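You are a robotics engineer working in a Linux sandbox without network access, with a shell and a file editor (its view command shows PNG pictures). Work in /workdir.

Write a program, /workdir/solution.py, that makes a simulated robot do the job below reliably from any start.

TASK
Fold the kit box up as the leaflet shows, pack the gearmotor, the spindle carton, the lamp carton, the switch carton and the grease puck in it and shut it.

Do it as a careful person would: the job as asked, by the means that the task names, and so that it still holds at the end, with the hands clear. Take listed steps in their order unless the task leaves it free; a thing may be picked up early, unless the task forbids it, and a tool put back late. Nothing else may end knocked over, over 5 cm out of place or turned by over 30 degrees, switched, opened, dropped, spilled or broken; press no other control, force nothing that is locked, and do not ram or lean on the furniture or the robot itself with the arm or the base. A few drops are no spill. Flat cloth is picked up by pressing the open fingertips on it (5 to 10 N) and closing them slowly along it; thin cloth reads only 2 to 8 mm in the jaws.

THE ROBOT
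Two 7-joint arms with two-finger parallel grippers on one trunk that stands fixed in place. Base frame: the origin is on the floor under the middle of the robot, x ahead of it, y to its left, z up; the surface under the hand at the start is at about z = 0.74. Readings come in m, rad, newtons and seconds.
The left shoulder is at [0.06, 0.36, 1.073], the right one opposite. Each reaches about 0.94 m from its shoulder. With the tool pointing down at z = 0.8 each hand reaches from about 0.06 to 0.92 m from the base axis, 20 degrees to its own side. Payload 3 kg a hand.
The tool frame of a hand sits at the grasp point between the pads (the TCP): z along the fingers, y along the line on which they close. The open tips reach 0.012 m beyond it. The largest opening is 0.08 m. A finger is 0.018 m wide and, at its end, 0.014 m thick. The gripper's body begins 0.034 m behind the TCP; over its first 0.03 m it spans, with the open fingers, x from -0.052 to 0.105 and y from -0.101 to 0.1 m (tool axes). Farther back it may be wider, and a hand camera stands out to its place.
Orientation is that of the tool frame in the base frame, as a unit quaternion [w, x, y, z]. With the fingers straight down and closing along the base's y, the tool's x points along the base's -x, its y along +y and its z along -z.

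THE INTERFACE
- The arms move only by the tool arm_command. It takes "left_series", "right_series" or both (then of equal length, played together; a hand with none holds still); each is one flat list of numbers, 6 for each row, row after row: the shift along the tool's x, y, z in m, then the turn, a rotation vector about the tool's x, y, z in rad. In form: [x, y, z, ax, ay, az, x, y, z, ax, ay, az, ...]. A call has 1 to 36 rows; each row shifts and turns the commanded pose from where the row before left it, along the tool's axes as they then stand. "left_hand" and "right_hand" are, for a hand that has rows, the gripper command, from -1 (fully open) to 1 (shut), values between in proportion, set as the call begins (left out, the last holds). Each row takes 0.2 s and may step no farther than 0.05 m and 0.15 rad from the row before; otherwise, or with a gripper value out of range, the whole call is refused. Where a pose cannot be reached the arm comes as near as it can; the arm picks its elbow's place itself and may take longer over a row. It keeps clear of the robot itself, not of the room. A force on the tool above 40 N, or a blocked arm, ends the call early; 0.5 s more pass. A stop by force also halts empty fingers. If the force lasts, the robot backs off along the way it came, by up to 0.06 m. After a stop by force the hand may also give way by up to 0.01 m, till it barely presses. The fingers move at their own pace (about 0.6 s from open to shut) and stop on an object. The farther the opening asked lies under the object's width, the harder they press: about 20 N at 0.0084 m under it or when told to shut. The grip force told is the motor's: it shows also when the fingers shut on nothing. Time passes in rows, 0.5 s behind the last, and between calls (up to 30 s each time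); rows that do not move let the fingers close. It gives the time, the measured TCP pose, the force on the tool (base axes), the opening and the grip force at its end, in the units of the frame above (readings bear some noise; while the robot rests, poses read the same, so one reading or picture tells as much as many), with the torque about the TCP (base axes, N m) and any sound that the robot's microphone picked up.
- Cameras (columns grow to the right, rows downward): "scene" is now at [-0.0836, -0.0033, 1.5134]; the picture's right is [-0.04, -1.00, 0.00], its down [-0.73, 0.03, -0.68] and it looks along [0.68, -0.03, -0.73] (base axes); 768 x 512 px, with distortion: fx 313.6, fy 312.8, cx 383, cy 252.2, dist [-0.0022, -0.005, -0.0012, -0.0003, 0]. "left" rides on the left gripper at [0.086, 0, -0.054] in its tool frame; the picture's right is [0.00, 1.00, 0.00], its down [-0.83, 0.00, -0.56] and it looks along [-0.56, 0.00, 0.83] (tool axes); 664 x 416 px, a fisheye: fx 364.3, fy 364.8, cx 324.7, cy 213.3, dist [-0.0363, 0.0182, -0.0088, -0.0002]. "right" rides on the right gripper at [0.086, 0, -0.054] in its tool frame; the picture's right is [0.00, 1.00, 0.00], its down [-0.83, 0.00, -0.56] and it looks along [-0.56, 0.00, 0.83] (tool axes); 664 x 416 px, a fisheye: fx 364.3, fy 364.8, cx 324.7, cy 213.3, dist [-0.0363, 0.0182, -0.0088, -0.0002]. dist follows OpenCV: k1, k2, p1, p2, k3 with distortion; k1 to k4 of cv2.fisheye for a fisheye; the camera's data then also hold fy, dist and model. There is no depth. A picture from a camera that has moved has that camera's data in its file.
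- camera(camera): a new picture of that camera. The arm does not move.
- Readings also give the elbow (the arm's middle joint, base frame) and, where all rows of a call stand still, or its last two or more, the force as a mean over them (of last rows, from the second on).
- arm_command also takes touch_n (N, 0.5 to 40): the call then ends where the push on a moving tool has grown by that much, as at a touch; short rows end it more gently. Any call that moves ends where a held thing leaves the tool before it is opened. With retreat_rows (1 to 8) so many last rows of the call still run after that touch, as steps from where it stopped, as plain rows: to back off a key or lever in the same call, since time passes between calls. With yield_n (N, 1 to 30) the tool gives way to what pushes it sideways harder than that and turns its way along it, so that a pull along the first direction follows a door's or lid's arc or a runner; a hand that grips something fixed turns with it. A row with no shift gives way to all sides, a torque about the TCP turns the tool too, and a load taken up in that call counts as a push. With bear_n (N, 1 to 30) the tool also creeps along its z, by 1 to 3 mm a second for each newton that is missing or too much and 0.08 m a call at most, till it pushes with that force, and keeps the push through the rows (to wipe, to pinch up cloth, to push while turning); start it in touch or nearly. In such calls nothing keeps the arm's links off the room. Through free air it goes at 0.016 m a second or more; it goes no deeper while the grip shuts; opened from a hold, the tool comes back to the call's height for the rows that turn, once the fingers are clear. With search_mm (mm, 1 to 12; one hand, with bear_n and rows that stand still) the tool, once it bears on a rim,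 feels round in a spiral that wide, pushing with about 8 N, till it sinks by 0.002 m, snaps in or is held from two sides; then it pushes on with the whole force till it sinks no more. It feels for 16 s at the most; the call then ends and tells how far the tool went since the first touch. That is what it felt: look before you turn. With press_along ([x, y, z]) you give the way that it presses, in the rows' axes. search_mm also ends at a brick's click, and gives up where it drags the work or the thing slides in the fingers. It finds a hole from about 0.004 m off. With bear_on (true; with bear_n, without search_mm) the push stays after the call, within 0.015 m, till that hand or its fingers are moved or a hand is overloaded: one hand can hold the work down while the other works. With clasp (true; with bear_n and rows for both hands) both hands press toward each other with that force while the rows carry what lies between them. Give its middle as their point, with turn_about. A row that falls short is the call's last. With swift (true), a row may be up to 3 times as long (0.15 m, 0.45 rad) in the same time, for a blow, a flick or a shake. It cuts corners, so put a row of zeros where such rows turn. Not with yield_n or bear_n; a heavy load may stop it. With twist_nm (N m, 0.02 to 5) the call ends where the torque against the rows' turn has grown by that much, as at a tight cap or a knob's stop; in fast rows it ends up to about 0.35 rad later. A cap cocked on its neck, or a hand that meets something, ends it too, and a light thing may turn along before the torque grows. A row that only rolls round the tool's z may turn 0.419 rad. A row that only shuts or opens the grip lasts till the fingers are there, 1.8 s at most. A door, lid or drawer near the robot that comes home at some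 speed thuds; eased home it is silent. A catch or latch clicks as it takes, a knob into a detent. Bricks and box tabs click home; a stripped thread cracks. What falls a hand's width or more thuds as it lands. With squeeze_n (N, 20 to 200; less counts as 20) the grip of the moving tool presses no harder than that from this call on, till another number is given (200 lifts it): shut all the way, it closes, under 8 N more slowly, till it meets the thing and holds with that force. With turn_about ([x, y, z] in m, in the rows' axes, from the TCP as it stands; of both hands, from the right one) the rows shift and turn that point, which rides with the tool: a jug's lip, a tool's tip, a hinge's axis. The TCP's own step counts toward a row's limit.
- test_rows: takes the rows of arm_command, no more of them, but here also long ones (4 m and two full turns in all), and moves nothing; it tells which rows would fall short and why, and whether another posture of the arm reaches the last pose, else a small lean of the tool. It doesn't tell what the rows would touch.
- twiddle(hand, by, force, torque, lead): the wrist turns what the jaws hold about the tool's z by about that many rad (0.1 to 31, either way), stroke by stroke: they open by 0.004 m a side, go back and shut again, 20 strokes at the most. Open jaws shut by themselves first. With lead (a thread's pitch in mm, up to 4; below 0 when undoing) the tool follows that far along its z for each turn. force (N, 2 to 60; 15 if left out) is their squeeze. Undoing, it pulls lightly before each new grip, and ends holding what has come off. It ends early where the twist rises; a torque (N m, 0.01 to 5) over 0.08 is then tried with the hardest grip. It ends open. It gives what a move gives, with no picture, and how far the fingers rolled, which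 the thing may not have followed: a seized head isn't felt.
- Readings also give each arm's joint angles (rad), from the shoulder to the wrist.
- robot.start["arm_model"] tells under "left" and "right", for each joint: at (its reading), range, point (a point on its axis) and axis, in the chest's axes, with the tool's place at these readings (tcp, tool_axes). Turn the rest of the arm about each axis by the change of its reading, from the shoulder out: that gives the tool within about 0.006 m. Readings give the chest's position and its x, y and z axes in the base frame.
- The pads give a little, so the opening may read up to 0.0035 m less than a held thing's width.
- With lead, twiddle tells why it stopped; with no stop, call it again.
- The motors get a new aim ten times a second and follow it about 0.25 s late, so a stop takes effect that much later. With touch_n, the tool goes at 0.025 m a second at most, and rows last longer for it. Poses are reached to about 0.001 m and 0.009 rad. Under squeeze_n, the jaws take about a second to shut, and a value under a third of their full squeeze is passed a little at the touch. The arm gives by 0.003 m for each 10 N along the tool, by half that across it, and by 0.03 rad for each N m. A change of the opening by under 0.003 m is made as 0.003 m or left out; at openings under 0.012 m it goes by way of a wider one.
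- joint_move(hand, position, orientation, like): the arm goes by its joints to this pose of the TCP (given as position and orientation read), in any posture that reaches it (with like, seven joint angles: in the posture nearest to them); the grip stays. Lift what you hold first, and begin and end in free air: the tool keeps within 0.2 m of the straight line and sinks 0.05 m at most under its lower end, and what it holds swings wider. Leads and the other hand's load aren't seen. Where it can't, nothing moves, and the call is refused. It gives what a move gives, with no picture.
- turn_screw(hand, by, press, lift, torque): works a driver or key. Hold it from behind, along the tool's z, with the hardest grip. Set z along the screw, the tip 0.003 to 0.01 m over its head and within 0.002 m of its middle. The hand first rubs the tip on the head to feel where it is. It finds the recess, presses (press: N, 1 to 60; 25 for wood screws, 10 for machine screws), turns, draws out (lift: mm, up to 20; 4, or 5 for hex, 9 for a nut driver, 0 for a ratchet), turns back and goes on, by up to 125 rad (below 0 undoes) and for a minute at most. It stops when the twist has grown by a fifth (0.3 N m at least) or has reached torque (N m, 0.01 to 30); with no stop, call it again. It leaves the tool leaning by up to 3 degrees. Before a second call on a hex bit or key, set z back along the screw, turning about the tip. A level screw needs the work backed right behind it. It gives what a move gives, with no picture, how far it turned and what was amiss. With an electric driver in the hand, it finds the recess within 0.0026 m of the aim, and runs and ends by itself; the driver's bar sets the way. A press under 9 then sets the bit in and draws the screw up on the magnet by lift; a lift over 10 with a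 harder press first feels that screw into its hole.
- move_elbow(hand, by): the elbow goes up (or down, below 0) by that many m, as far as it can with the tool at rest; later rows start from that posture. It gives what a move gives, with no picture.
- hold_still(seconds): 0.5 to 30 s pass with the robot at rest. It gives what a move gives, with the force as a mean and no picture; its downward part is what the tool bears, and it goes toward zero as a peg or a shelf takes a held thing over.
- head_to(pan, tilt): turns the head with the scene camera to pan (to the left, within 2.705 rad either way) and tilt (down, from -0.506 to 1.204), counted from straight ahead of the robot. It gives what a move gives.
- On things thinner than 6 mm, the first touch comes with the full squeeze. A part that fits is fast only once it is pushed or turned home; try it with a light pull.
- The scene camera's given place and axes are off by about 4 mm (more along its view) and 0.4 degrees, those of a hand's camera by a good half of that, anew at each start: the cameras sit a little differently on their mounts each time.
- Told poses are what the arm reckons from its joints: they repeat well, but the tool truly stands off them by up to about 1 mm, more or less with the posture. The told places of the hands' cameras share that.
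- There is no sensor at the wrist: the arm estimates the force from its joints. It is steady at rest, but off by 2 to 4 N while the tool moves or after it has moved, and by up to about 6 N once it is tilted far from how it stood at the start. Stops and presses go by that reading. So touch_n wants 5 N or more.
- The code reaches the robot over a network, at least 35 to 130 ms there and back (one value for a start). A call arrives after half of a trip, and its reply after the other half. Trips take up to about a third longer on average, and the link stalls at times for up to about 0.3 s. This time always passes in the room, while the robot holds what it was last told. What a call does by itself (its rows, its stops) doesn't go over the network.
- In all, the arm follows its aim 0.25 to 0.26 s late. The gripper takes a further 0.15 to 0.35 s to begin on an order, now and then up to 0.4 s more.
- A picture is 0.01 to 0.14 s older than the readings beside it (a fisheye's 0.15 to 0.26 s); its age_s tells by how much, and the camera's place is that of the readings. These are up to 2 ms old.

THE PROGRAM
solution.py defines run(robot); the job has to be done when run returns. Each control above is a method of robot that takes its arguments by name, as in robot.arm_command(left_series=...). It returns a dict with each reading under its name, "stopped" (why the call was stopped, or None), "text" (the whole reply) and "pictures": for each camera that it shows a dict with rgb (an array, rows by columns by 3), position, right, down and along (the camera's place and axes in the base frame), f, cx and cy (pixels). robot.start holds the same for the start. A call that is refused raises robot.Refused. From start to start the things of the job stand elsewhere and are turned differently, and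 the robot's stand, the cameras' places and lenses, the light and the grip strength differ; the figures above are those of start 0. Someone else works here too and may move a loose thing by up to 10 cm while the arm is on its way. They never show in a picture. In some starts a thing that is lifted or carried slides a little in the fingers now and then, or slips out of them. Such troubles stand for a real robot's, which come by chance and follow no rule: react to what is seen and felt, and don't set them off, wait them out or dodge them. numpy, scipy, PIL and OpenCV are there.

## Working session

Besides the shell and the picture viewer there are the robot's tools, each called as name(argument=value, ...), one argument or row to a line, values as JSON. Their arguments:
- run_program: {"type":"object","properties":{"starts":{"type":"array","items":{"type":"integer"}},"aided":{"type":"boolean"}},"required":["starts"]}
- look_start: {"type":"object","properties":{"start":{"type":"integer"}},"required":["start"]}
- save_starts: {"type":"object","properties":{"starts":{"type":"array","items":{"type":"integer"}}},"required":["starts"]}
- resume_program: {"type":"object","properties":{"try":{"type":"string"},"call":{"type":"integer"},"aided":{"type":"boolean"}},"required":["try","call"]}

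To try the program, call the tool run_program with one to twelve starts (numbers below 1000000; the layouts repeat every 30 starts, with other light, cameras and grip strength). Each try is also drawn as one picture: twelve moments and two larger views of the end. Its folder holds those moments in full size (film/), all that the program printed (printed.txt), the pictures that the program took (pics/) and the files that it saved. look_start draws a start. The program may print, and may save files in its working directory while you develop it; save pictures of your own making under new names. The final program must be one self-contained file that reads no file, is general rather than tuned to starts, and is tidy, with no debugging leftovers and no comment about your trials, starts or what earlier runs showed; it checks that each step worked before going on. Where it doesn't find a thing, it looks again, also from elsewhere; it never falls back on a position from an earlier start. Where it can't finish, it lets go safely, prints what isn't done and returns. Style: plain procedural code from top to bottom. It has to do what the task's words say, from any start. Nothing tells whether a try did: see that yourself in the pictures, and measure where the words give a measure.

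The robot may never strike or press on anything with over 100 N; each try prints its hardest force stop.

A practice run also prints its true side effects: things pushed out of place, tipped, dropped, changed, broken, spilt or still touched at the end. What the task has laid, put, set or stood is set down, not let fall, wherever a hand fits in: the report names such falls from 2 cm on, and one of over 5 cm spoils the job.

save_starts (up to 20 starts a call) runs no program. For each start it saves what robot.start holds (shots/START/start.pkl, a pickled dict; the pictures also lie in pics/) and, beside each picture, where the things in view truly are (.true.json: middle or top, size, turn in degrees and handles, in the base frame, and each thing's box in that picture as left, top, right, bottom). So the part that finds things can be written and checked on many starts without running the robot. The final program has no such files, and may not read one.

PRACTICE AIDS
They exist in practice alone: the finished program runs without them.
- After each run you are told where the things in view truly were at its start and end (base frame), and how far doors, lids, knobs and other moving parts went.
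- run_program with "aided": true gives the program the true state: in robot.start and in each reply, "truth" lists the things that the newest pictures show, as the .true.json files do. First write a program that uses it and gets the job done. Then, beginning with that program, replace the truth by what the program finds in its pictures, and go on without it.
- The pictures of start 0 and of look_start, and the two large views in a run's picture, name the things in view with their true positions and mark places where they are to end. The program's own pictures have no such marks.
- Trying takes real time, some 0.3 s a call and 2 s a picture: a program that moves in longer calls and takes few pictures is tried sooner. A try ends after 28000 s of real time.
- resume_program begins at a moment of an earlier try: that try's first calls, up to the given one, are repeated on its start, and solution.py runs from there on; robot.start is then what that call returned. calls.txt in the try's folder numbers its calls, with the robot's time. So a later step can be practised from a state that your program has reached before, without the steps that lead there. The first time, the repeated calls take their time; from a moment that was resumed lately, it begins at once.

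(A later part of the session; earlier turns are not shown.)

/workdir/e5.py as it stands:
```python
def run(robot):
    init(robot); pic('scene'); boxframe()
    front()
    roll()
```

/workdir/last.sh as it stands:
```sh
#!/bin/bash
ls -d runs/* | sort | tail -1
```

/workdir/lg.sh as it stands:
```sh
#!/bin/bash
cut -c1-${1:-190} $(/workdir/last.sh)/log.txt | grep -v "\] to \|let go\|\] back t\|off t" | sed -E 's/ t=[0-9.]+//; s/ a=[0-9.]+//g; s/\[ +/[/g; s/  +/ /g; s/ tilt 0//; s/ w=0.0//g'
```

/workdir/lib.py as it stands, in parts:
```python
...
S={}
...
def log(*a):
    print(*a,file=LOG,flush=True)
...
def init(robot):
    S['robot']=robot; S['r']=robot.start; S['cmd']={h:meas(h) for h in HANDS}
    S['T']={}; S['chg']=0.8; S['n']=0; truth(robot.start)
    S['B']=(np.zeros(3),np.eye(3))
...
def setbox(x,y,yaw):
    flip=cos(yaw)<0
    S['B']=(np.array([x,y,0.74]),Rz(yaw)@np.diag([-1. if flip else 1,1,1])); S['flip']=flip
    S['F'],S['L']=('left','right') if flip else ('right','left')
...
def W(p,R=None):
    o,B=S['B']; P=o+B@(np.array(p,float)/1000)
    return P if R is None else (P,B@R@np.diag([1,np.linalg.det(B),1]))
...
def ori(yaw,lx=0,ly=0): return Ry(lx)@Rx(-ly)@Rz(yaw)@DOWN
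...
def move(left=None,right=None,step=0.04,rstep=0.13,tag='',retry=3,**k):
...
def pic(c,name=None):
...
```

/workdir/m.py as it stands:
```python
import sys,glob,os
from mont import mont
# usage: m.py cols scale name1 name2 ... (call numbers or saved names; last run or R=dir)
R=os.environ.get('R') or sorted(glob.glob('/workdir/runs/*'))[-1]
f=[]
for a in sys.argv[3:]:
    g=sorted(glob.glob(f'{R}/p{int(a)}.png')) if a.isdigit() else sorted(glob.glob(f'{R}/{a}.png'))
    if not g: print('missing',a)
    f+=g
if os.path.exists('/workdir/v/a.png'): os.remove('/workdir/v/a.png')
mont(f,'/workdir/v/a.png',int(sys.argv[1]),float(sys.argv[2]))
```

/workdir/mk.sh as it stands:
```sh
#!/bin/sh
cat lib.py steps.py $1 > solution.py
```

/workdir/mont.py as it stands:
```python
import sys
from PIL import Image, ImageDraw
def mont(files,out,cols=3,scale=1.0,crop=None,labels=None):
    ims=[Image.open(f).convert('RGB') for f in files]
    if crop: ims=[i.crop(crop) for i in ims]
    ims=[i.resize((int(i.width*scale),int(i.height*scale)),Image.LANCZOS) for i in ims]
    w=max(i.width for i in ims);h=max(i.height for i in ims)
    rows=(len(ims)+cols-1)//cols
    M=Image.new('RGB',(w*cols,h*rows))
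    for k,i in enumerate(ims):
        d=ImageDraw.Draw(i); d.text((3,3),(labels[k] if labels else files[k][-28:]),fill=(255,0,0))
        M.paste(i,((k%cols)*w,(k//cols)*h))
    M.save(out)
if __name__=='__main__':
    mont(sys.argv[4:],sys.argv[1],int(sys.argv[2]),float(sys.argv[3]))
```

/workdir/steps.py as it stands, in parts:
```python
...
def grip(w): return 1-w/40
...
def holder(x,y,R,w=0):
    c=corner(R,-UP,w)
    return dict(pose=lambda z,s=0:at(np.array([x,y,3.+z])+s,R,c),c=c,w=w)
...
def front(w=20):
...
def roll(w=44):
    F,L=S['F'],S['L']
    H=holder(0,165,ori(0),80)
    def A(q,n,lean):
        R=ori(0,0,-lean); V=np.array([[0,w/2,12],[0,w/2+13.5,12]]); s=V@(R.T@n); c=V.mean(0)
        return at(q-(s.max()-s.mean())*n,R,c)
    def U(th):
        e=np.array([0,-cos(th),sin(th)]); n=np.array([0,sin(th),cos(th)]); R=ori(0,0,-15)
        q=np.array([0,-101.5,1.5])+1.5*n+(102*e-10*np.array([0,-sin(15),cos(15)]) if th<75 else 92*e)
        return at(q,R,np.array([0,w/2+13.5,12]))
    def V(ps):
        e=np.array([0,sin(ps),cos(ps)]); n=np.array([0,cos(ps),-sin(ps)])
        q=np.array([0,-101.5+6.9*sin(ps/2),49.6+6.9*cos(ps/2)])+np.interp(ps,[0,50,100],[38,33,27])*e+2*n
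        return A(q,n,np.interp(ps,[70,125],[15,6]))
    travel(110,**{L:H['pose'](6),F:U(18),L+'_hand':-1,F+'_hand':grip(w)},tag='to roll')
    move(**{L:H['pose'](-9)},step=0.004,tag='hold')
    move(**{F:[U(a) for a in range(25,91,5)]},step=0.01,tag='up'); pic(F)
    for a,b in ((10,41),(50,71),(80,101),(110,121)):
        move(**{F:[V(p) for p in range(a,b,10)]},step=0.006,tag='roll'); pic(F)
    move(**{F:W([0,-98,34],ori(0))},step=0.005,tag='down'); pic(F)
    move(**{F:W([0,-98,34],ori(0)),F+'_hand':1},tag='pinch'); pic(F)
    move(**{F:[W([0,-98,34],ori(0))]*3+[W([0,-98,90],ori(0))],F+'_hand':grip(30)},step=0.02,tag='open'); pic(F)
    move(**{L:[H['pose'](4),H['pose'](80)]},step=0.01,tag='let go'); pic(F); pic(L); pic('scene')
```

View /workdir/v/a.png

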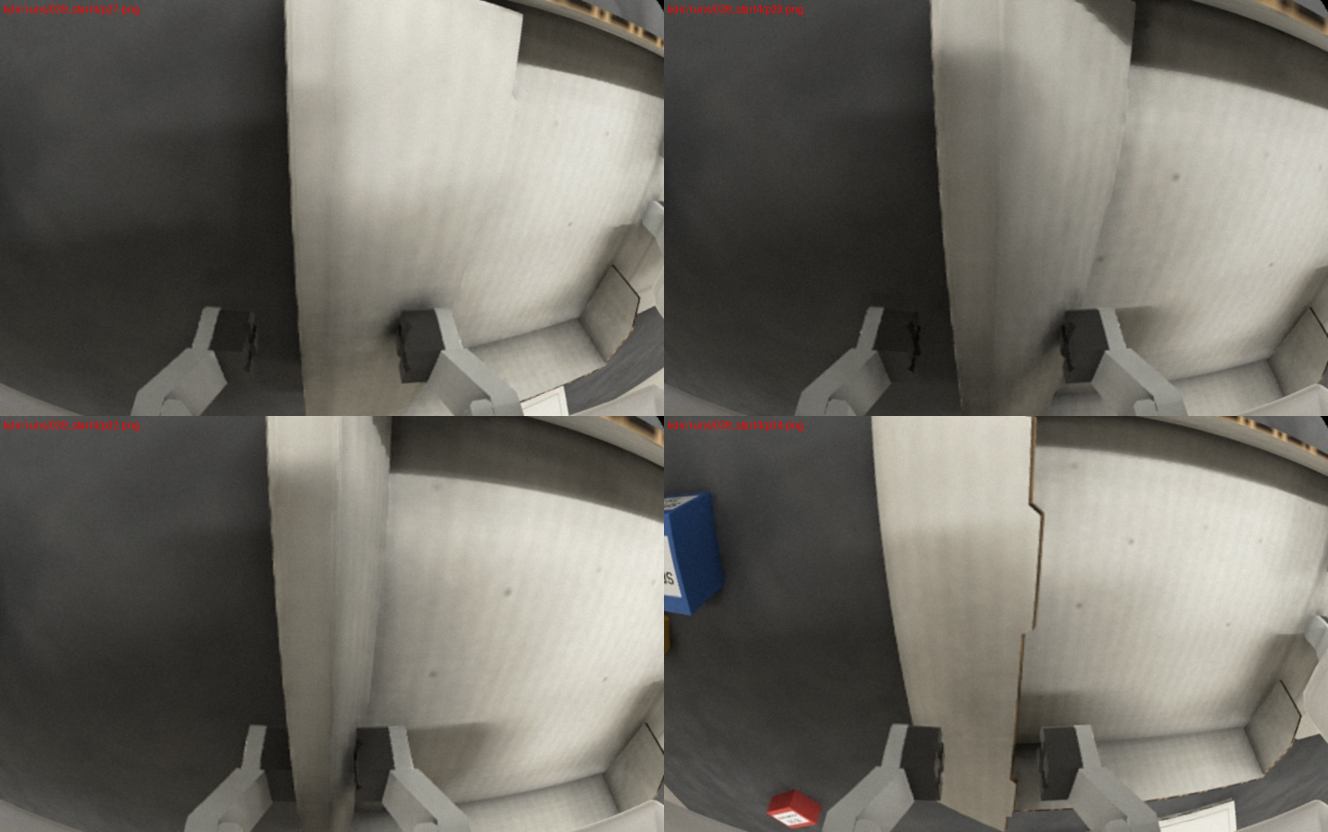

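```bash
cd /workdir; python3 - <<'E'
s=open('steps.py').read()
a=s.index("    move(**{F:W([0,-98,34],ori(0))},step=0.005,tag='down')")
s=s[:a]+"""    pinch()
def pinch():
    F,L=S['F'],S['L']; D=W([0,-98,20],ori(0)); a=S['cmd'][L]
    move(**{F:D,L:(a[0]+[0,0,0.012],a[1])},step=0.005,tag='down'); pic(F)
    move(**{F:D,F+'_hand':1},tag='pinch'); pic(F); log(S['r']['text'])
    move(**{F:[D]*3+[W([0,-98,90],ori(0))],F+'_hand':grip(30)},step=0.02,tag='open'); pic(F)
    move(**{L:(a[0]+[0,0,0.09],a[1])},step=0.02,tag='let go'); pic(F); pic(L); pic('scene')
"""
open('steps.py','w').write(s)
open('e5.py','w').write("""def run(robot):
    init(robot); setbox(0.571,-0.114,1)
    pinch()
""")
E
./mk.sh e5.py; sed -n 90,110p runs/039_start4/calls.txt | cut -c1-120
```

```text
90 181.0 s arm_command
91 181.2 s camera
92 183.6 s arm_command
93 183.7 s camera
94 185.7 s arm_command
95 185.9 s camera
96 187.3 s arm_command
97 187.4 s camera
98 188.7 s arm_command
99 188.8 s camera
100 190.4 s arm_command
101 190.6 s camera
102 191.9 s arm_command
103 192.8 s arm_command
104 192.9 s camera
105 196.3 s arm_command
106 196.5 s camera
107 199.3 s arm_command
108 199.4 s camera
109 199.7 s camera
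110 200.0 s camera
```

resume_program(
  try="039_start4",
  call=98,
  aided=true,
)

```text
start 4: the program ran to its end; ended at 198 s after 10 calls; force stops 0; side effects: kit box front is still touched; kit box inner is still touched; picture: runs/040_start4/film.png
truly, at the start (base frame, m): kit box middle [0.568, -0.111, 0.741], turned 3.0 degrees; gearmotor middle [0.458, 0.394, 0.756], turned -148.0 degrees; kit box inside top [0.568, -0.11, 0.743], turned 3.0 degrees; spindle carton middle [0.526, -0.386, 0.757], turned -97.0 degrees; lamp carton middle [0.575, -0.473, 0.756], turned -122.0 degrees; switch carton middle [0.801, -0.406, 0.751], turned 125.0 degrees; grease puck middle [0.662, 0.34, 0.755], turned 50.0 degrees; kit box left front ear middle [0.453, -0.244, 0.741], turned to -0.0 degrees (shut 90.0, open 0.0); kit box inner wall middle [0.576, -0.291, 0.741], turned to 0.0 degrees (shut 90.0, open 0.0); kit box wall top middle [0.575, -0.264, 0.741], turned to 0.0 degrees (shut 90.0, open 0.0); kit box front wall middle [0.574, -0.237, 0.741], turned to -0.0 degrees (shut 90.0, open 0.0); kit box left back ear middle [0.441, 0.008, 0.741], turned to 0.0 degrees (shut 90.0, open 0.0); kit box left lid wing middle [0.445, 0.133, 0.741], turned to 0.0 degrees (shut 90.0, open 0.0); kit box left side middle [0.447, -0.117, 0.741], turned to 0.0 degrees (shut 90.0, open 0.0); kit box back wall middle [0.562, 0.014, 0.741], turned to -0.0 degrees (shut 90.0, open 0.0); kit box lid middle [0.556, 0.135, 0.741], turned to 0.0 degrees (shut 90.0, open 0.0)
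truly, at the end (base frame, m): kit box middle [0.571, -0.108, 0.784], turned 1.0 degrees; gearmotor middle [0.458, 0.394, 0.756], turned -148.0 degrees; kit box inside top [0.571, -0.106, 0.785], turned 1.0 degrees; spindle carton middle [0.526, -0.386, 0.757], turned -97.0 degrees; lamp carton middle [0.575, -0.473, 0.756], turned -122.0 degrees; switch carton middle [0.801, -0.406, 0.751], turned 125.0 degrees; grease puck middle [0.662, 0.34, 0.755], turned 50.0 degrees; kit box front wall middle [0.573, -0.221, 0.825], turned to 41.5 degrees (shut 90.0, open 0.0); kit box inner wall middle [0.573, -0.208, 0.854], turned to 41.5 degrees (shut 90.0, open 0.0); kit box wall top middle [0.573, -0.233, 0.847], turned to 73.4 degrees (shut 90.0, open 0.0); kit box left front ear middle [0.503, -0.202, 0.832], turned to 83.5 degrees (shut 90.0, open 0.0); kit box right front ear middle [0.642, -0.199, 0.831], turned to 84.3 degrees (shut 90.0, open 0.0); kit box back wall middle [0.568, 0.016, 0.759], turned to 4.4 degrees (shut 90.0, open 0.0); kit box left back ear middle [0.497, -0.007, 0.788], turned to 88.8 degrees (shut 90.0, open 0.0); kit box right back ear middle [0.64, -0.003, 0.788], turned to 87.1 degrees (shut 90.0, open 0.0); kit box lid middle [0.566, 0.136, 0.749], turned to 4.6 degrees (shut 90.0, open 0.0)
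truly, parts that move: kit box left front ear turns from 90 (shut) to 0 (open) degrees: -0 at the start, -0 to 103 on the way, 83.5 at the end; kit box inner wall turns from 90 (shut) to 0 (open) degrees: 0 at the start, 0 to 56.4 on the way, 41.5 at the end; kit box wall top turns from 90 (shut) to 0 (open) degrees: 0 at the start, -0.1 to 94 on the way, 73.4 at the end; kit box front wall turns from 90 (shut) to 0 (open) degrees: -0 at the start, -0 to 91.4 on the way, 41.5 at the end; kit box left back ear turns from 90 (shut) to 0 (open) degrees: 0 at the start, 0 to 89.6 on the way, 88.8 at the end; kit box left lid wing turns from 90 (shut) to 0 (open) degrees: 0 at the start, 0 to 0.1 on the way, 0.1 at the end; kit box left side turns from 90 (shut) to 0 (open) degrees: 0 at the start, 0 to 86.5 on the way, 84.5 at the end; kit box back wall turns from 90 (shut) to 0 (open) degrees: -0 at the start, -1.4 to 10.3 on the way, 4.4 at the end
```

```bash
cd /workdir; ./lg.sh 220; python3 m.py 2 1 2 4 6 10
```

```text
[1] down l: p=[-2.3 165.8 17.8] e=[-1.3 0.2 -9.1] F=[0 1 -1] w=79.9 r: p=[0.1 -100.2 18.7] e=[0.1 -2.2 -1.3] F=[-1 -1 6] w=43.9 
[2] pic right: FW=85, IW=22, WT=74, LFE=90, RFE=90, LBE=89, RBE=88, LS=86 box [0.7 -16. 1. ] yaw 1.0
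[3] pinch r: p=[-0.3 -100.4 16.3] e=[-0.3 -2.4 -3.7] F=[1 2 1] w=27.7 
[4] pic right: FW=63, IW=56, WT=63, BW=-1, LFE=88, RFE=88 box [1. -0. 3.] yaw 1.0 tilt 1
time: 192.7
left_position: [0.566, 0.0515, 0.7581]
left_orientation: [0.001, -0.008, 1.0, -0.003]
left_ft_force: [-0.5, 0.5, -0.9]
left_mean force: [-0.33, 0.66, -0.94]
left_wrist_torque: [-0.1, 0.14, -0.12]
left_width: 0.0799
left_gripper_force: 0.0
left_joint angles: [0.443, 0.663, 0.096, 2.018, -0.127, 0.461, 0.648]
left_elbow: [0.291, 0.2419, 1.271]
right_position: [0.5725, -0.2144, 0.7563]
right_orientation: [-0.003, -0.005, 1.0, -0.007]
right_ft_force: [1.2, 1.6, 0.7]
right_mean force: [0.84, 0.73, 2.91]
right_wrist_torque: [-0.18, 0.33, -0.04]
right_width: 0.0277
right_gripper_force: 39.6
right_joint angles: [0.15, 0.565, 0.106, 2.229, -0.194, 0.365, 0.412]
right_elbow: [0.2949, -0.3162, 1.296]
right joints allow a turn about the tool's z of: [2.443, -4.712]
chest position: [-0.0001, -0.0, 1.073]
chest axes: [[1.0, 0.0, 0.0], [0.0, 1.0, 0.0], [0.0, 0.0, 1.0]]
head pan, tilt: [-0.031, 0.831]
[5] open r: p=[0.5 -98.7 86.3] e=[0.5 -0.7 -3.7] F=[1 2 -2] w=30.4 
[6] pic right: FW=37, IW=42, WT=74, BW=10, LFE=84, RFE=84, L=7 box [0.1 5. 36. ] yaw 1.0 tilt 17
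[8] pic right: FW=41, BW=4, L=5, LS=84 box [0.1 6. 44. ] yaw 1.0 tilt 12
[9] pic left: box [0.1 6. 44. ] yaw 1.0 tilt 12
[10] pic scene: box [0.1 6. 44. ] yaw 1.0 tilt 12
```

```bash
cd /workdir
python3 - <<'E'
s=open('steps.py').read()
a=s.index("def pinch()")
s=s[:a]+"""def pinch():
    F,L=S['F'],S['L']; D=W([0,-97.5,21],ori(0)); H=holder(0,165,ori(0),80)
    move(**{L:H['pose'](-9)},step=0.004,tag='hold')
    move(**{F:W([0,-98,21],ori(0))},step=0.005,tag='down'); pic(F)
    move(**{F:W([0,-92,21],ori(0)),F+'_hand':grip(26)},tag='narrow'); pic(F)
    move(**{F:W([0,-96,21],ori(0)),L:H['pose'](4)},tag='free')
    move(**{F:D,F+'_hand':1},tag='pinch'); pic(F); log(S['r']['text'][-200:])
    move(**{F:[D]*3+[W([0,-98,90],ori(0))],F+'_hand':grip(30)},step=0.02,tag='open'); pic(F)
    move(**{L:H['pose'](80)},step=0.02,tag='let go'); pic(F); pic(L); pic('scene')
"""
open('steps.py','w').write(s)
E
./mk.sh e5.py
```

```text
(no output)
```

resume_program(
  try="039_start4",
  call=98,
  aided=true,
)

```text
start 4: the program ran to its end; ended at 203 s after 15 calls; force stops 1, the hardest at 42 N; side effects: none; picture: runs/041_start4/film.png
truly, at the start (base frame, m): kit box middle [0.568, -0.111, 0.741], turned 3.0 degrees; gearmotor middle [0.458, 0.394, 0.756], turned -148.0 degrees; kit box inside top [0.568, -0.11, 0.743], turned 3.0 degrees; spindle carton middle [0.526, -0.386, 0.757], turned -97.0 degrees; lamp carton middle [0.575, -0.473, 0.756], turned -122.0 degrees; switch carton middle [0.801, -0.406, 0.751], turned 125.0 degrees; grease puck middle [0.662, 0.34, 0.755], turned 50.0 degrees; kit box left front ear middle [0.453, -0.244, 0.741], turned to -0.0 degrees (shut 90.0, open 0.0); kit box inner wall middle [0.576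, -0.291, 0.741], turned to 0.0 degrees (shut 90.0, open 0.0); kit box wall top middle [0.575, -0.264, 0.741], turned to 0.0 degrees (shut 90.0, open 0.0); kit box front wall middle [0.574, -0.237, 0.741], turned to -0.0 degrees (shut 90.0, open 0.0); kit box left back ear middle [0.441, 0.008, 0.741], turned to 0.0 degrees (shut 90.0, open 0.0); kit box left lid wing middle [0.445, 0.133, 0.741], turned to 0.0 degrees (shut 90.0, open 0.0); kit box left side middle [0.447, -0.117, 0.741], turned to 0.0 degrees (shut 90.0, open 0.0); kit box back wall middle [0.562, 0.014, 0.741], turned to -0.0 degrees (shut 90.0, open 0.0); kit box lid middle [0.556, 0.135, 0.741], turned to 0.0 degrees (shut 90.0, open 0.0)
truly, at the end (base frame, m): kit box middle [0.573, -0.117, 0.741], turned 1.0 degrees; gearmotor middle [0.458, 0.394, 0.756], turned -148.0 degrees; kit box inside top [0.573, -0.116, 0.743], turned 1.0 degrees; spindle carton middle [0.526, -0.386, 0.757], turned -97.0 degrees; lamp carton middle [0.575, -0.473, 0.756], turned -122.0 degrees; switch carton middle [0.801, -0.406, 0.751], turned 125.0 degrees; grease puck middle [0.662, 0.34, 0.755], turned 50.0 degrees; kit box inner wall middle [0.575, -0.225, 0.792], turned to 56.8 degrees (shut 90.0, open 0.0); kit box wall top middle [0.575, -0.249, 0.782], turned to 55.7 degrees (shut 90.0, open 0.0); kit box front wall middle [0.575, -0.234, 0.76], turned to 50.5 degrees (shut 90.0, open 0.0); kit box left front ear middle [0.505, -0.218, 0.768], turned to 87.7 degrees (shut 90.0, open 0.0); kit box right front ear middle [0.644, -0.216, 0.768], turned to 87.8 degrees (shut 90.0, open 0.0); kit box back wall middle [0.571, 0.008, 0.741], turned to -0.0 degrees (shut 90.0, open 0.0); kit box left back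 ear middle [0.5, -0.02, 0.768], turned to 88.7 degrees (shut 90.0, open 0.0); kit box lid middle [0.569, 0.129, 0.741], turned to 0.0 degrees (shut 90.0, open 0.0); kit box right back ear middle [0.643, -0.017, 0.768], turned to 87.1 degrees (shut 90.0, open 0.0)
truly, parts that move: kit box left front ear turns from 90 (shut) to 0 (open) degrees: -0 at the start, -0 to 90.4 on the way, 87.7 at the end; kit box inner wall turns from 90 (shut) to 0 (open) degrees: 0 at the start, 0 to 108.7 on the way, 56.8 at the end; kit box wall top turns from 90 (shut) to 0 (open) degrees: 0 at the start, 0 to 97.2 on the way, 55.7 at the end; kit box front wall turns from 90 (shut) to 0 (open) degrees: -0 at the start, -0 to 89.9 on the way, 50.5 at the end; kit box left back ear turns from 90 (shut) to 0 (open) degrees: 0 at the start, 0 to 89.6 on the way, 88.7 at the end; kit box left lid wing turns from 90 (shut) to 0 (open) degrees: 0 at the start, 0 to 0.2 on the way, 0.2 at the end; kit box left side turns from 90 (shut) to 0 (open) degrees: 0 at the start, 0 to 90 on the way, 88.4 at the end; kit box back wall turns from 90 (shut) to 0 (open) degrees: -0 at the start, -0.3 to 5 on the way, -0 at the end
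```

```bash
cd /workdir; ./lg.sh 220; python3 m.py 2 1 4 6 9 11
```

```text
[1] hold l: p=[0.2 164.9 15.3] e=[0.2 -0.1 9.3] F=[0 1 2] w=79.9 STOP stopped in row 3 (left hand): the force on the tool passed its limit at 42 N (the readings 
[2] hold l: p=[0.4 164.7 15.1] e=[0.4 -0.3 9.1] F=[-8 7 23] w=79.9 r: p=[0.5 -99.9 54.2] e=[0.2 0.2 0.6] F=[4 3 5] w=44.6 
[3] down r: p=[-0. -97.7 20.8] e=[-0. 0.3 -0.2] F=[4 3 4] w=44.2 
[4] pic right: FW=89, IW=57, WT=97, LFE=90, RFE=90, RBE=88, LBE=90, LS=90 box [-0. -1. 1.] yaw 1.0
[5] narrow r: p=[-0.4 -92.7 19.1] e=[-0.4 -0.7 -1.9] F=[-1 4 -1] w=25.7 
[6] pic right: IW=63, WT=96, BW=1 box [1. -2. 3.] yaw 1.0 tilt 1
[7] free l: p=[-0. 165.5 17. ] e=[-0. 0.5 -2. ] F=[0 1 1] w=79.9 r: p=[0.2 -97.5 19.5] e=[0.2 -1.5 -1.5] F=[0 2 3] w=25.7 
[8] pinch r: p=[-0.1 -99. 19. ] e=[-0.1 -1.5 -2. ] F=[2 2 0] w=8.9 
[9] pic right: FW=90, IW=108, WT=72, BW=-0, LS=88 box [2. -0. 2.] yaw 1.0
ol's z of: [2.443, -4.712]
chest position: [-0.0001, 0.0001, 1.073]
chest axes: [[1.0, 0.0, 0.0], [0.0, 1.0, 0.0], [0.0, 0.0, 1.0]]
head pan, tilt: [-0.031, 0.831]
stops so far: 1, the hardest at 42 N
[10] open r: p=[-0.4 -99.1 87.3] e=[-0.4 -1.1 -2.7] F=[1 -1 0] w=30.0 
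[11] pic right: WT=58, IW=60, FW=77, BW=4, LFE=88, L=4, RFE=88, RBE=87 box [1.9 -7. 19. ] yaw 1.0 tilt 8
[13] pic right: IW=57, WT=56, FW=50, BW=-0, LBE=89, L=0 box [1.9 -3. 1. ] yaw 1.0
[14] pic left: box [1.9 -3. 1. ] yaw 1.0
[15] pic scene: box [1.9 -3. 1. ] yaw 1.0
```

```bash
cd /workdir
cat > e5.py <<'E'
def run(robot):
    init(robot); setbox(0.573,-0.114,1); F=S['F']
    for z in (17,14,11,8,6):
        move(**{F:W([0,-98,z],ori(0))},step=0.003,tag='press',retry=0); pic(F)
        if 'click' in S['r']['text']: log(S['r']['text']); break
    D=W([0,-98,19],ori(0))
    move(**{F:[D]*4,F+'_hand':grip(30)},step=0.02,tag='open'); pic(F)
    move(**{F:W([0,-98,90],ori(0))},step=0.02,tag='up'); pic(F); pic('scene')
E
./mk.sh e5.py; tail -16 runs/041_start4/calls.txt | tr '\n' ';'
```

```text
98 188.7 s arm_command;99 190.1 s arm_command;100 191.3 s arm_command;101 193.4 s arm_command;102 193.5 s camera;103 195.1 s arm_command;104 195.2 s camera;105 196.4 s arm_command;106 198.0 s arm_command;107 198.3 s camera;108 200.9 s arm_command;109 201.0 s camera;110 202.7 s arm_command;111 202.8 s camera;112 203.1 s camera;113 203.3 s camera;
```

resume_program(
  try="041_start4",
  call=106,
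  aided=true,
)

```text
start 4: the program ran to its end; ended at 208 s after 15 calls; force stops 1, the hardest at 42 N; side effects: none; picture: runs/042_start4/film.png
truly, at the start (base frame, m): kit box middle [0.568, -0.111, 0.741], turned 3.0 degrees; gearmotor middle [0.458, 0.394, 0.756], turned -148.0 degrees; kit box inside top [0.568, -0.11, 0.743], turned 3.0 degrees; spindle carton middle [0.526, -0.386, 0.757], turned -97.0 degrees; lamp carton middle [0.575, -0.473, 0.756], turned -122.0 degrees; switch carton middle [0.801, -0.406, 0.751], turned 125.0 degrees; grease puck middle [0.662, 0.34, 0.755], turned 50.0 degrees; kit box left front ear middle [0.453, -0.244, 0.741], turned to -0.0 degrees (shut 90.0, open 0.0); kit box inner wall middle [0.576, -0.291, 0.741], turned to 0.0 degrees (shut 90.0, open 0.0); kit box wall top middle [0.575, -0.264, 0.741], turned to 0.0 degrees (shut 90.0, open 0.0); kit box front wall middle [0.574, -0.237, 0.741], turned to -0.0 degrees (shut 90.0, open 0.0); kit box left back ear middle [0.441, 0.008, 0.741], turned to 0.0 degrees (shut 90.0, open 0.0); kit box left lid wing middle [0.445, 0.133, 0.741], turned to 0.0 degrees (shut 90.0, open 0.0); kit box left side middle [0.447, -0.117, 0.741], turned to 0.0 degrees (shut 90.0, open 0.0); kit box back wall middle [0.562, 0.014, 0.741], turned to -0.0 degrees (shut 90.0, open 0.0); kit box lid middle [0.556, 0.135, 0.741], turned to 0.0 degrees (shut 90.0, open 0.0)
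truly, at the end (base frame, m): kit box middle [0.575, -0.113, 0.742], turned 1.0 degrees; gearmotor middle [0.458, 0.394, 0.756], turned -148.0 degrees; kit box inside top [0.575, -0.112, 0.743], turned 1.0 degrees; spindle carton middle [0.526, -0.386, 0.757], turned -97.0 degrees; lamp carton middle [0.575, -0.473, 0.756], turned -122.0 degrees; switch carton middle [0.801, -0.406, 0.751], turned 125.0 degrees; grease puck middle [0.662, 0.34, 0.755], turned 50.0 degrees; kit box wall top middle [0.576, -0.212, 0.79], turned to 76.0 degrees (shut 90.0, open 0.0); kit box back wall middle [0.573, 0.012, 0.742], turned to -0.2 degrees (shut 90.0, open 0.0); kit box inner wall middle [0.576, -0.208, 0.768], turned to 102.9 degrees (shut 90.0, open 0.0); kit box front wall middle [0.576, -0.215, 0.766], turned to 89.6 degrees (shut 90.0, open 0.0); kit box lid middle [0.571, 0.133, 0.741], turned to 0.1 degrees (shut 90.0, open 0.0); kit box left front ear middle [0.508, -0.213, 0.766], turned to 89.6 degrees (shut 90.0, open 0.0); kit box left back ear middle [0.503, -0.016, 0.766], turned to 89.0 degrees (shut 90.0, open 0.0); kit box right front ear middle [0.644, -0.211, 0.766], turned to 89.6 degrees (shut 90.0, open 0.0); kit box right back ear middle [0.644, -0.013, 0.766], turned to 87.4 degrees (shut 90.0, open 0.0)
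truly, parts that move: kit box left front ear turns from 90 (shut) to 0 (open) degrees: -0 at the start, -0 to 90.4 on the way, 89.6 at the end; kit box inner wall turns from 90 (shut) to 0 (open) degrees: 0 at the start, 0 to 108.7 on the way, 102.9 at the end; kit box wall top turns from 90 (shut) to 0 (open) degrees: 0 at the start, 0 to 97.2 on the way, 76 at the end; kit box front wall turns from 90 (shut) to 0 (open) degrees: -0 at the start, -0 to 90 on the way, 89.6 at the end; kit box left back ear turns from 90 (shut) to 0 (open) degrees: 0 at the start, 0 to 89.6 on the way, 89 at the end; kit box left lid wing turns from 90 (shut) to 0 (open) degrees: 0 at the start, 0 to 0.2 on the way, 0.2 at the end; kit box left side turns from 90 (shut) to 0 (open) degrees: 0 at the start, 0 to 90 on the way, 88.6 at the end; kit box back wall turns from 90 (shut) to 0 (open) degrees: -0 at the start, -0.3 to 0.8 on the way, -0.2 at the end
```

```bash
cd /workdir; ./lg.sh 260; python3 m.py 2 1 14 15
```

```text
[1] press r: p=[-0.3 -98.2 18.9] e=[-0.3 -0.2 1.9] F=[-2 -1 10] w=8.9 
[2] pic right: FW=90, IW=108, WT=72, LFE=90, RFE=90, LBE=89, RBE=87, LS=88 box [1. 1. 2.] yaw 1.0
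[3] press r: p=[0.5 -98. 18.8] e=[0.5 -0. 4.8] F=[-3 -1 15] w=8.9 
[4] pic right: box [2. 1. 2.] yaw 1.0
[5] press r: p=[0.6 -98. 18.7] e=[0.6 -0. 7.7] F=[-4 -1 20] w=8.9 
[6] pic right: box [2. 1. 2.] yaw 1.0
[7] press r: p=[0.8 -98. 18.6] e=[0.8 -0. 10.6] F=[-8 -2 25] w=8.9 
[8] pic right: IW=107, WT=73 box [2. 1. 2.] yaw 1.0
[9] press r: p=[0.9 -97.9 18.5] e=[0.9 0.1 12.5] F=[-8 -3 32] w=8.9 
[10] pic right: IW=106, WT=74 box [2. 1. 2.] yaw 1.0
[11] open r: p=[0.2 -97.8 19.5] e=[0.2 0.2 0.5] F=[2 0 1] w=30.0 
[12] pic right: IW=103, WT=76 box [2. 1. 2.] yaw 1.0
[13] up r: p=[0.2 -97.7 89.6] e=[0.2 0.3 -0.4] F=[3 1 0] w=30.0 
[14] pic right: box [2. 1. 2.] yaw 1.0
[15] pic scene: box [2. 1. 2.] yaw 1.0
```

View /workdir/v/a.png

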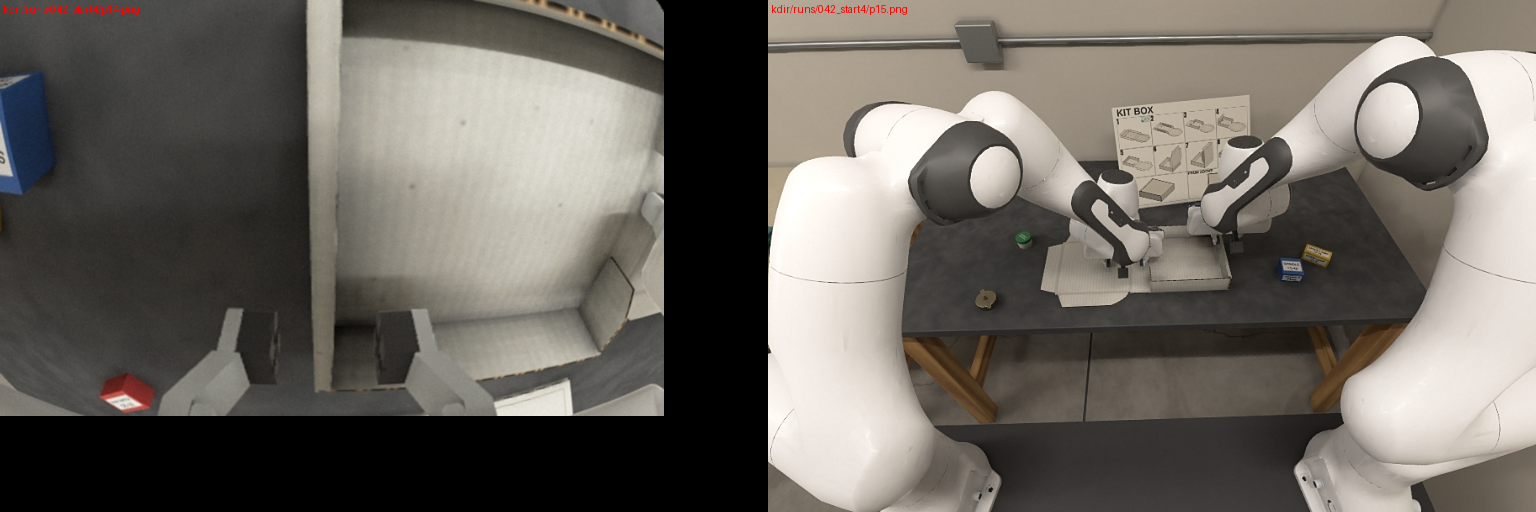

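```bash
cd /workdir; cat > e5.py <<'E'
def run(robot):
    init(robot); setbox(0.574,-0.114,1); F=S['F']
    for z in (17,14,11,8,6):
        move(**{F:W([0,-98,z],ori(0))},step=0.003,tag='press',retry=0); pic(F)
    move(**{F:W([0,-98,70],ori(0))},step=0.02,tag='up'); pic(F)
    R=ori(0,5,0)
    move(**{F:W([0,-98,70],R),F+'_hand':1},step=0.02,tag='up'); pic(F)
    for z in (63,59,56,53):
        move(**{F:W([0,-98,z],R)},step=0.003,tag='press',retry=0); pic(F)
    move(**{F:W([0,-98,90],ori(0))},step=0.02,tag='up'); pic(F); pic('scene')
E
./mk.sh e5.py; tail -6 runs/042_start4/calls.txt | tr '\n' ';'
```

```text
116 203.8 s camera;117 205.4 s arm_command;118 205.6 s camera;119 207.2 s arm_command;120 207.3 s camera;121 207.6 s camera;
```

resume_program(
  try="042_start4",
  call=117,
  aided=true,
)

```text
start 4: the program ran to its end; ended at 222 s after 25 calls; force stops 0; side effects: none; picture: runs/043_start4/film.png
truly, at the start (base frame, m): kit box middle [0.568, -0.111, 0.741], turned 3.0 degrees; gearmotor middle [0.458, 0.394, 0.756], turned -148.0 degrees; kit box inside top [0.568, -0.11, 0.743], turned 3.0 degrees; spindle carton middle [0.526, -0.386, 0.757], turned -97.0 degrees; lamp carton middle [0.575, -0.473, 0.756], turned -122.0 degrees; switch carton middle [0.801, -0.406, 0.751], turned 125.0 degrees; grease puck middle [0.662, 0.34, 0.755], turned 50.0 degrees; kit box left front ear middle [0.453, -0.244, 0.741], turned to -0.0 degrees (shut 90.0, open 0.0); kit box inner wall middle [0.576, -0.291, 0.741], turned to 0.0 degrees (shut 90.0, open 0.0); kit box wall top middle [0.575, -0.264, 0.741], turned to 0.0 degrees (shut 90.0, open 0.0); kit box front wall middle [0.574, -0.237, 0.741], turned to -0.0 degrees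 (shut 90.0, open 0.0); kit box left back ear middle [0.441, 0.008, 0.741], turned to 0.0 degrees (shut 90.0, open 0.0); kit box left lid wing middle [0.445, 0.133, 0.741], turned to 0.0 degrees (shut 90.0, open 0.0); kit box left side middle [0.447, -0.117, 0.741], turned to 0.0 degrees (shut 90.0, open 0.0); kit box back wall middle [0.562, 0.014, 0.741], turned to -0.0 degrees (shut 90.0, open 0.0); kit box lid middle [0.556, 0.135, 0.741], turned to 0.0 degrees (shut 90.0, open 0.0)
truly, at the end (base frame, m): kit box middle [0.576, -0.113, 0.742], turned 1.0 degrees; gearmotor middle [0.458, 0.394, 0.756], turned -148.0 degrees; kit box inside top [0.576, -0.112, 0.743], turned 1.0 degrees; spindle carton middle [0.526, -0.386, 0.757], turned -97.0 degrees; lamp carton middle [0.575, -0.473, 0.756], turned -122.0 degrees; switch carton middle [0.801, -0.406, 0.751], turned 125.0 degrees; grease puck middle [0.662, 0.34, 0.755], turned 50.0 degrees; kit box wall top middle [0.578, -0.212, 0.79], turned to 89.5 degrees (shut 90.0, open 0.0); kit box back wall middle [0.574, 0.012, 0.742], turned to -0.1 degrees (shut 90.0, open 0.0); kit box inner wall middle [0.578, -0.208, 0.766], turned to 89.6 degrees (shut 90.0, open 0.0); kit box front wall middle [0.578, -0.215, 0.766], turned to 89.4 degrees (shut 90.0, open 0.0); kit box lid middle [0.572, 0.133, 0.741], turned to 0.1 degrees (shut 90.0, open 0.0); kit box left front ear middle [0.51, -0.213, 0.766], turned to 89.6 degrees (shut 90.0, open 0.0); kit box left back ear middle [0.505, -0.016, 0.766], turned to 89.0 degrees (shut 90.0, open 0.0); kit box right back ear middle [0.644, -0.013, 0.766], turned to 87.3 degrees (shut 90.0, open 0.0); kit box left lid wing middle [0.461, 0.134, 0.742], turned to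 0.2 degrees (shut 90.0, open 0.0)
truly, parts that move: kit box left front ear turns from 90 (shut) to 0 (open) degrees: -0 at the start, -0 to 90.7 on the way, 89.6 at the end; kit box inner wall turns from 90 (shut) to 0 (open) degrees: 0 at the start, 0 to 108.7 on the way, 89.6 at the end; kit box wall top turns from 90 (shut) to 0 (open) degrees: 0 at the start, 0 to 89.5 on the way, 89.5 at the end; kit box front wall turns from 90 (shut) to 0 (open) degrees: -0 at the start, -0 to 90.4 on the way, 89.4 at the end; kit box left back ear turns from 90 (shut) to 0 (open) degrees: 0 at the start, 0 to 89 on the way, 89 at the end; kit box left lid wing turns from 90 (shut) to 0 (open) degrees: 0 at the start, 0 to 0.2 on the way, 0.2 at the end; kit box left side turns from 90 (shut) to 0 (open) degrees: 0 at the start, 0 to 89.2 on the way, 89.2 at the end; kit box back wall turns from 90 (shut) to 0 (open) degrees: -0 at the start, -0.3 to -0 on the way, -0.1 at the end
```

```bash
cd /workdir; ./lg.sh 260; grep -c . runs/043_start4/printed.txt; grep -i "click\|sound" -r runs/04[1-3]_start4/*.txt | head
```

```text
[1] press r: p=[0.3 -97.7 17.9] e=[0.3 0.3 0.9] F=[0 1 4] w=30.0 
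[2] pic right: FW=90, IW=100, WT=79, LFE=90, LBE=89, RBE=87, LS=89 box [1. 1. 2.] yaw 1.0
[3] press r: p=[0.6 -97.6 17.6] e=[0.6 0.4 3.6] F=[-1 0 9] w=30.0 heard: click, click
[4] pic right: IW=98, WT=81 box [1. 1. 2.] yaw 1.0
[5] press r: p=[0.8 -97.6 17.2] e=[0.8 0.4 6.2] F=[-1 3 15] w=30.0 
[6] pic right: IW=97, WT=82 box [2. 1. 2.] yaw 1.0
[7] press r: p=[0.9 -97.4 16.7] e=[0.9 0.6 8.7] F=[-3 1 19] w=30.0 
[8] pic right: IW=93, WT=86 box [2. 1. 2.] yaw 1.0
[9] press r: p=[1.2 -97. 16.4] e=[1.2 1. 10.4] F=[-5 1 24] w=30.0 
[10] pic right: IW=90, WT=89 box [2. 1. 2.] yaw 1.0
[11] up r: p=[-0.3 -98.1 69.3] e=[-0.3 -0.1 -0.7] F=[1 0 1] w=30.0 
[12] pic right: box [2. 1. 2.] yaw 1.0
[13] up r: p=[-0.5 -98. 69.8] e=[-0.5 -0. -0.2] F=[2 1 1] 
[14] pic right: box [2. 1. 2.] yaw 1.0
[15] press r: p=[0.1 -98.2 63.6] e=[0.1 -0.2 0.6] F=[0 1 5] 
[16] pic right: box [2. 1. 2.] yaw 1.0
[17] press r: p=[0.3 -98.1 63.4] e=[0.3 -0.1 4.4] F=[-4 0 14] 
[18] pic right: box [2. 1. 2.] yaw 1.0
[19] press r: p=[0.4 -97.8 63.2] e=[0.4 0.2 7.2] F=[-6 0 19] 
[20] pic right: box [2. 1. 2.] yaw 1.0
[21] press r: p=[0.6 -97.1 63.1] e=[0.6 0.9 10.1] F=[-8 1 25] 
[22] pic right: FW=90, LFE=91 box [2. 1. 2.] yaw 1.0
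[23] up r: p=[0.6 -98. 89.8] e=[0.6 -0. -0.2] F=[3 1 0] 
[24] pic right: FW=89, LFE=90 box [2. 1. 2.] yaw 1.0
[25] pic scene: box [2. 1. 2.] yaw 1.0
0
runs/043_start4/log.txt:[3] press t=207.4 r: p=[  0.6 -97.6  17.6] e=[0.6 0.4 3.6] a=0.6 F=[-1  0  9] w=30.0 heard: click, click
```

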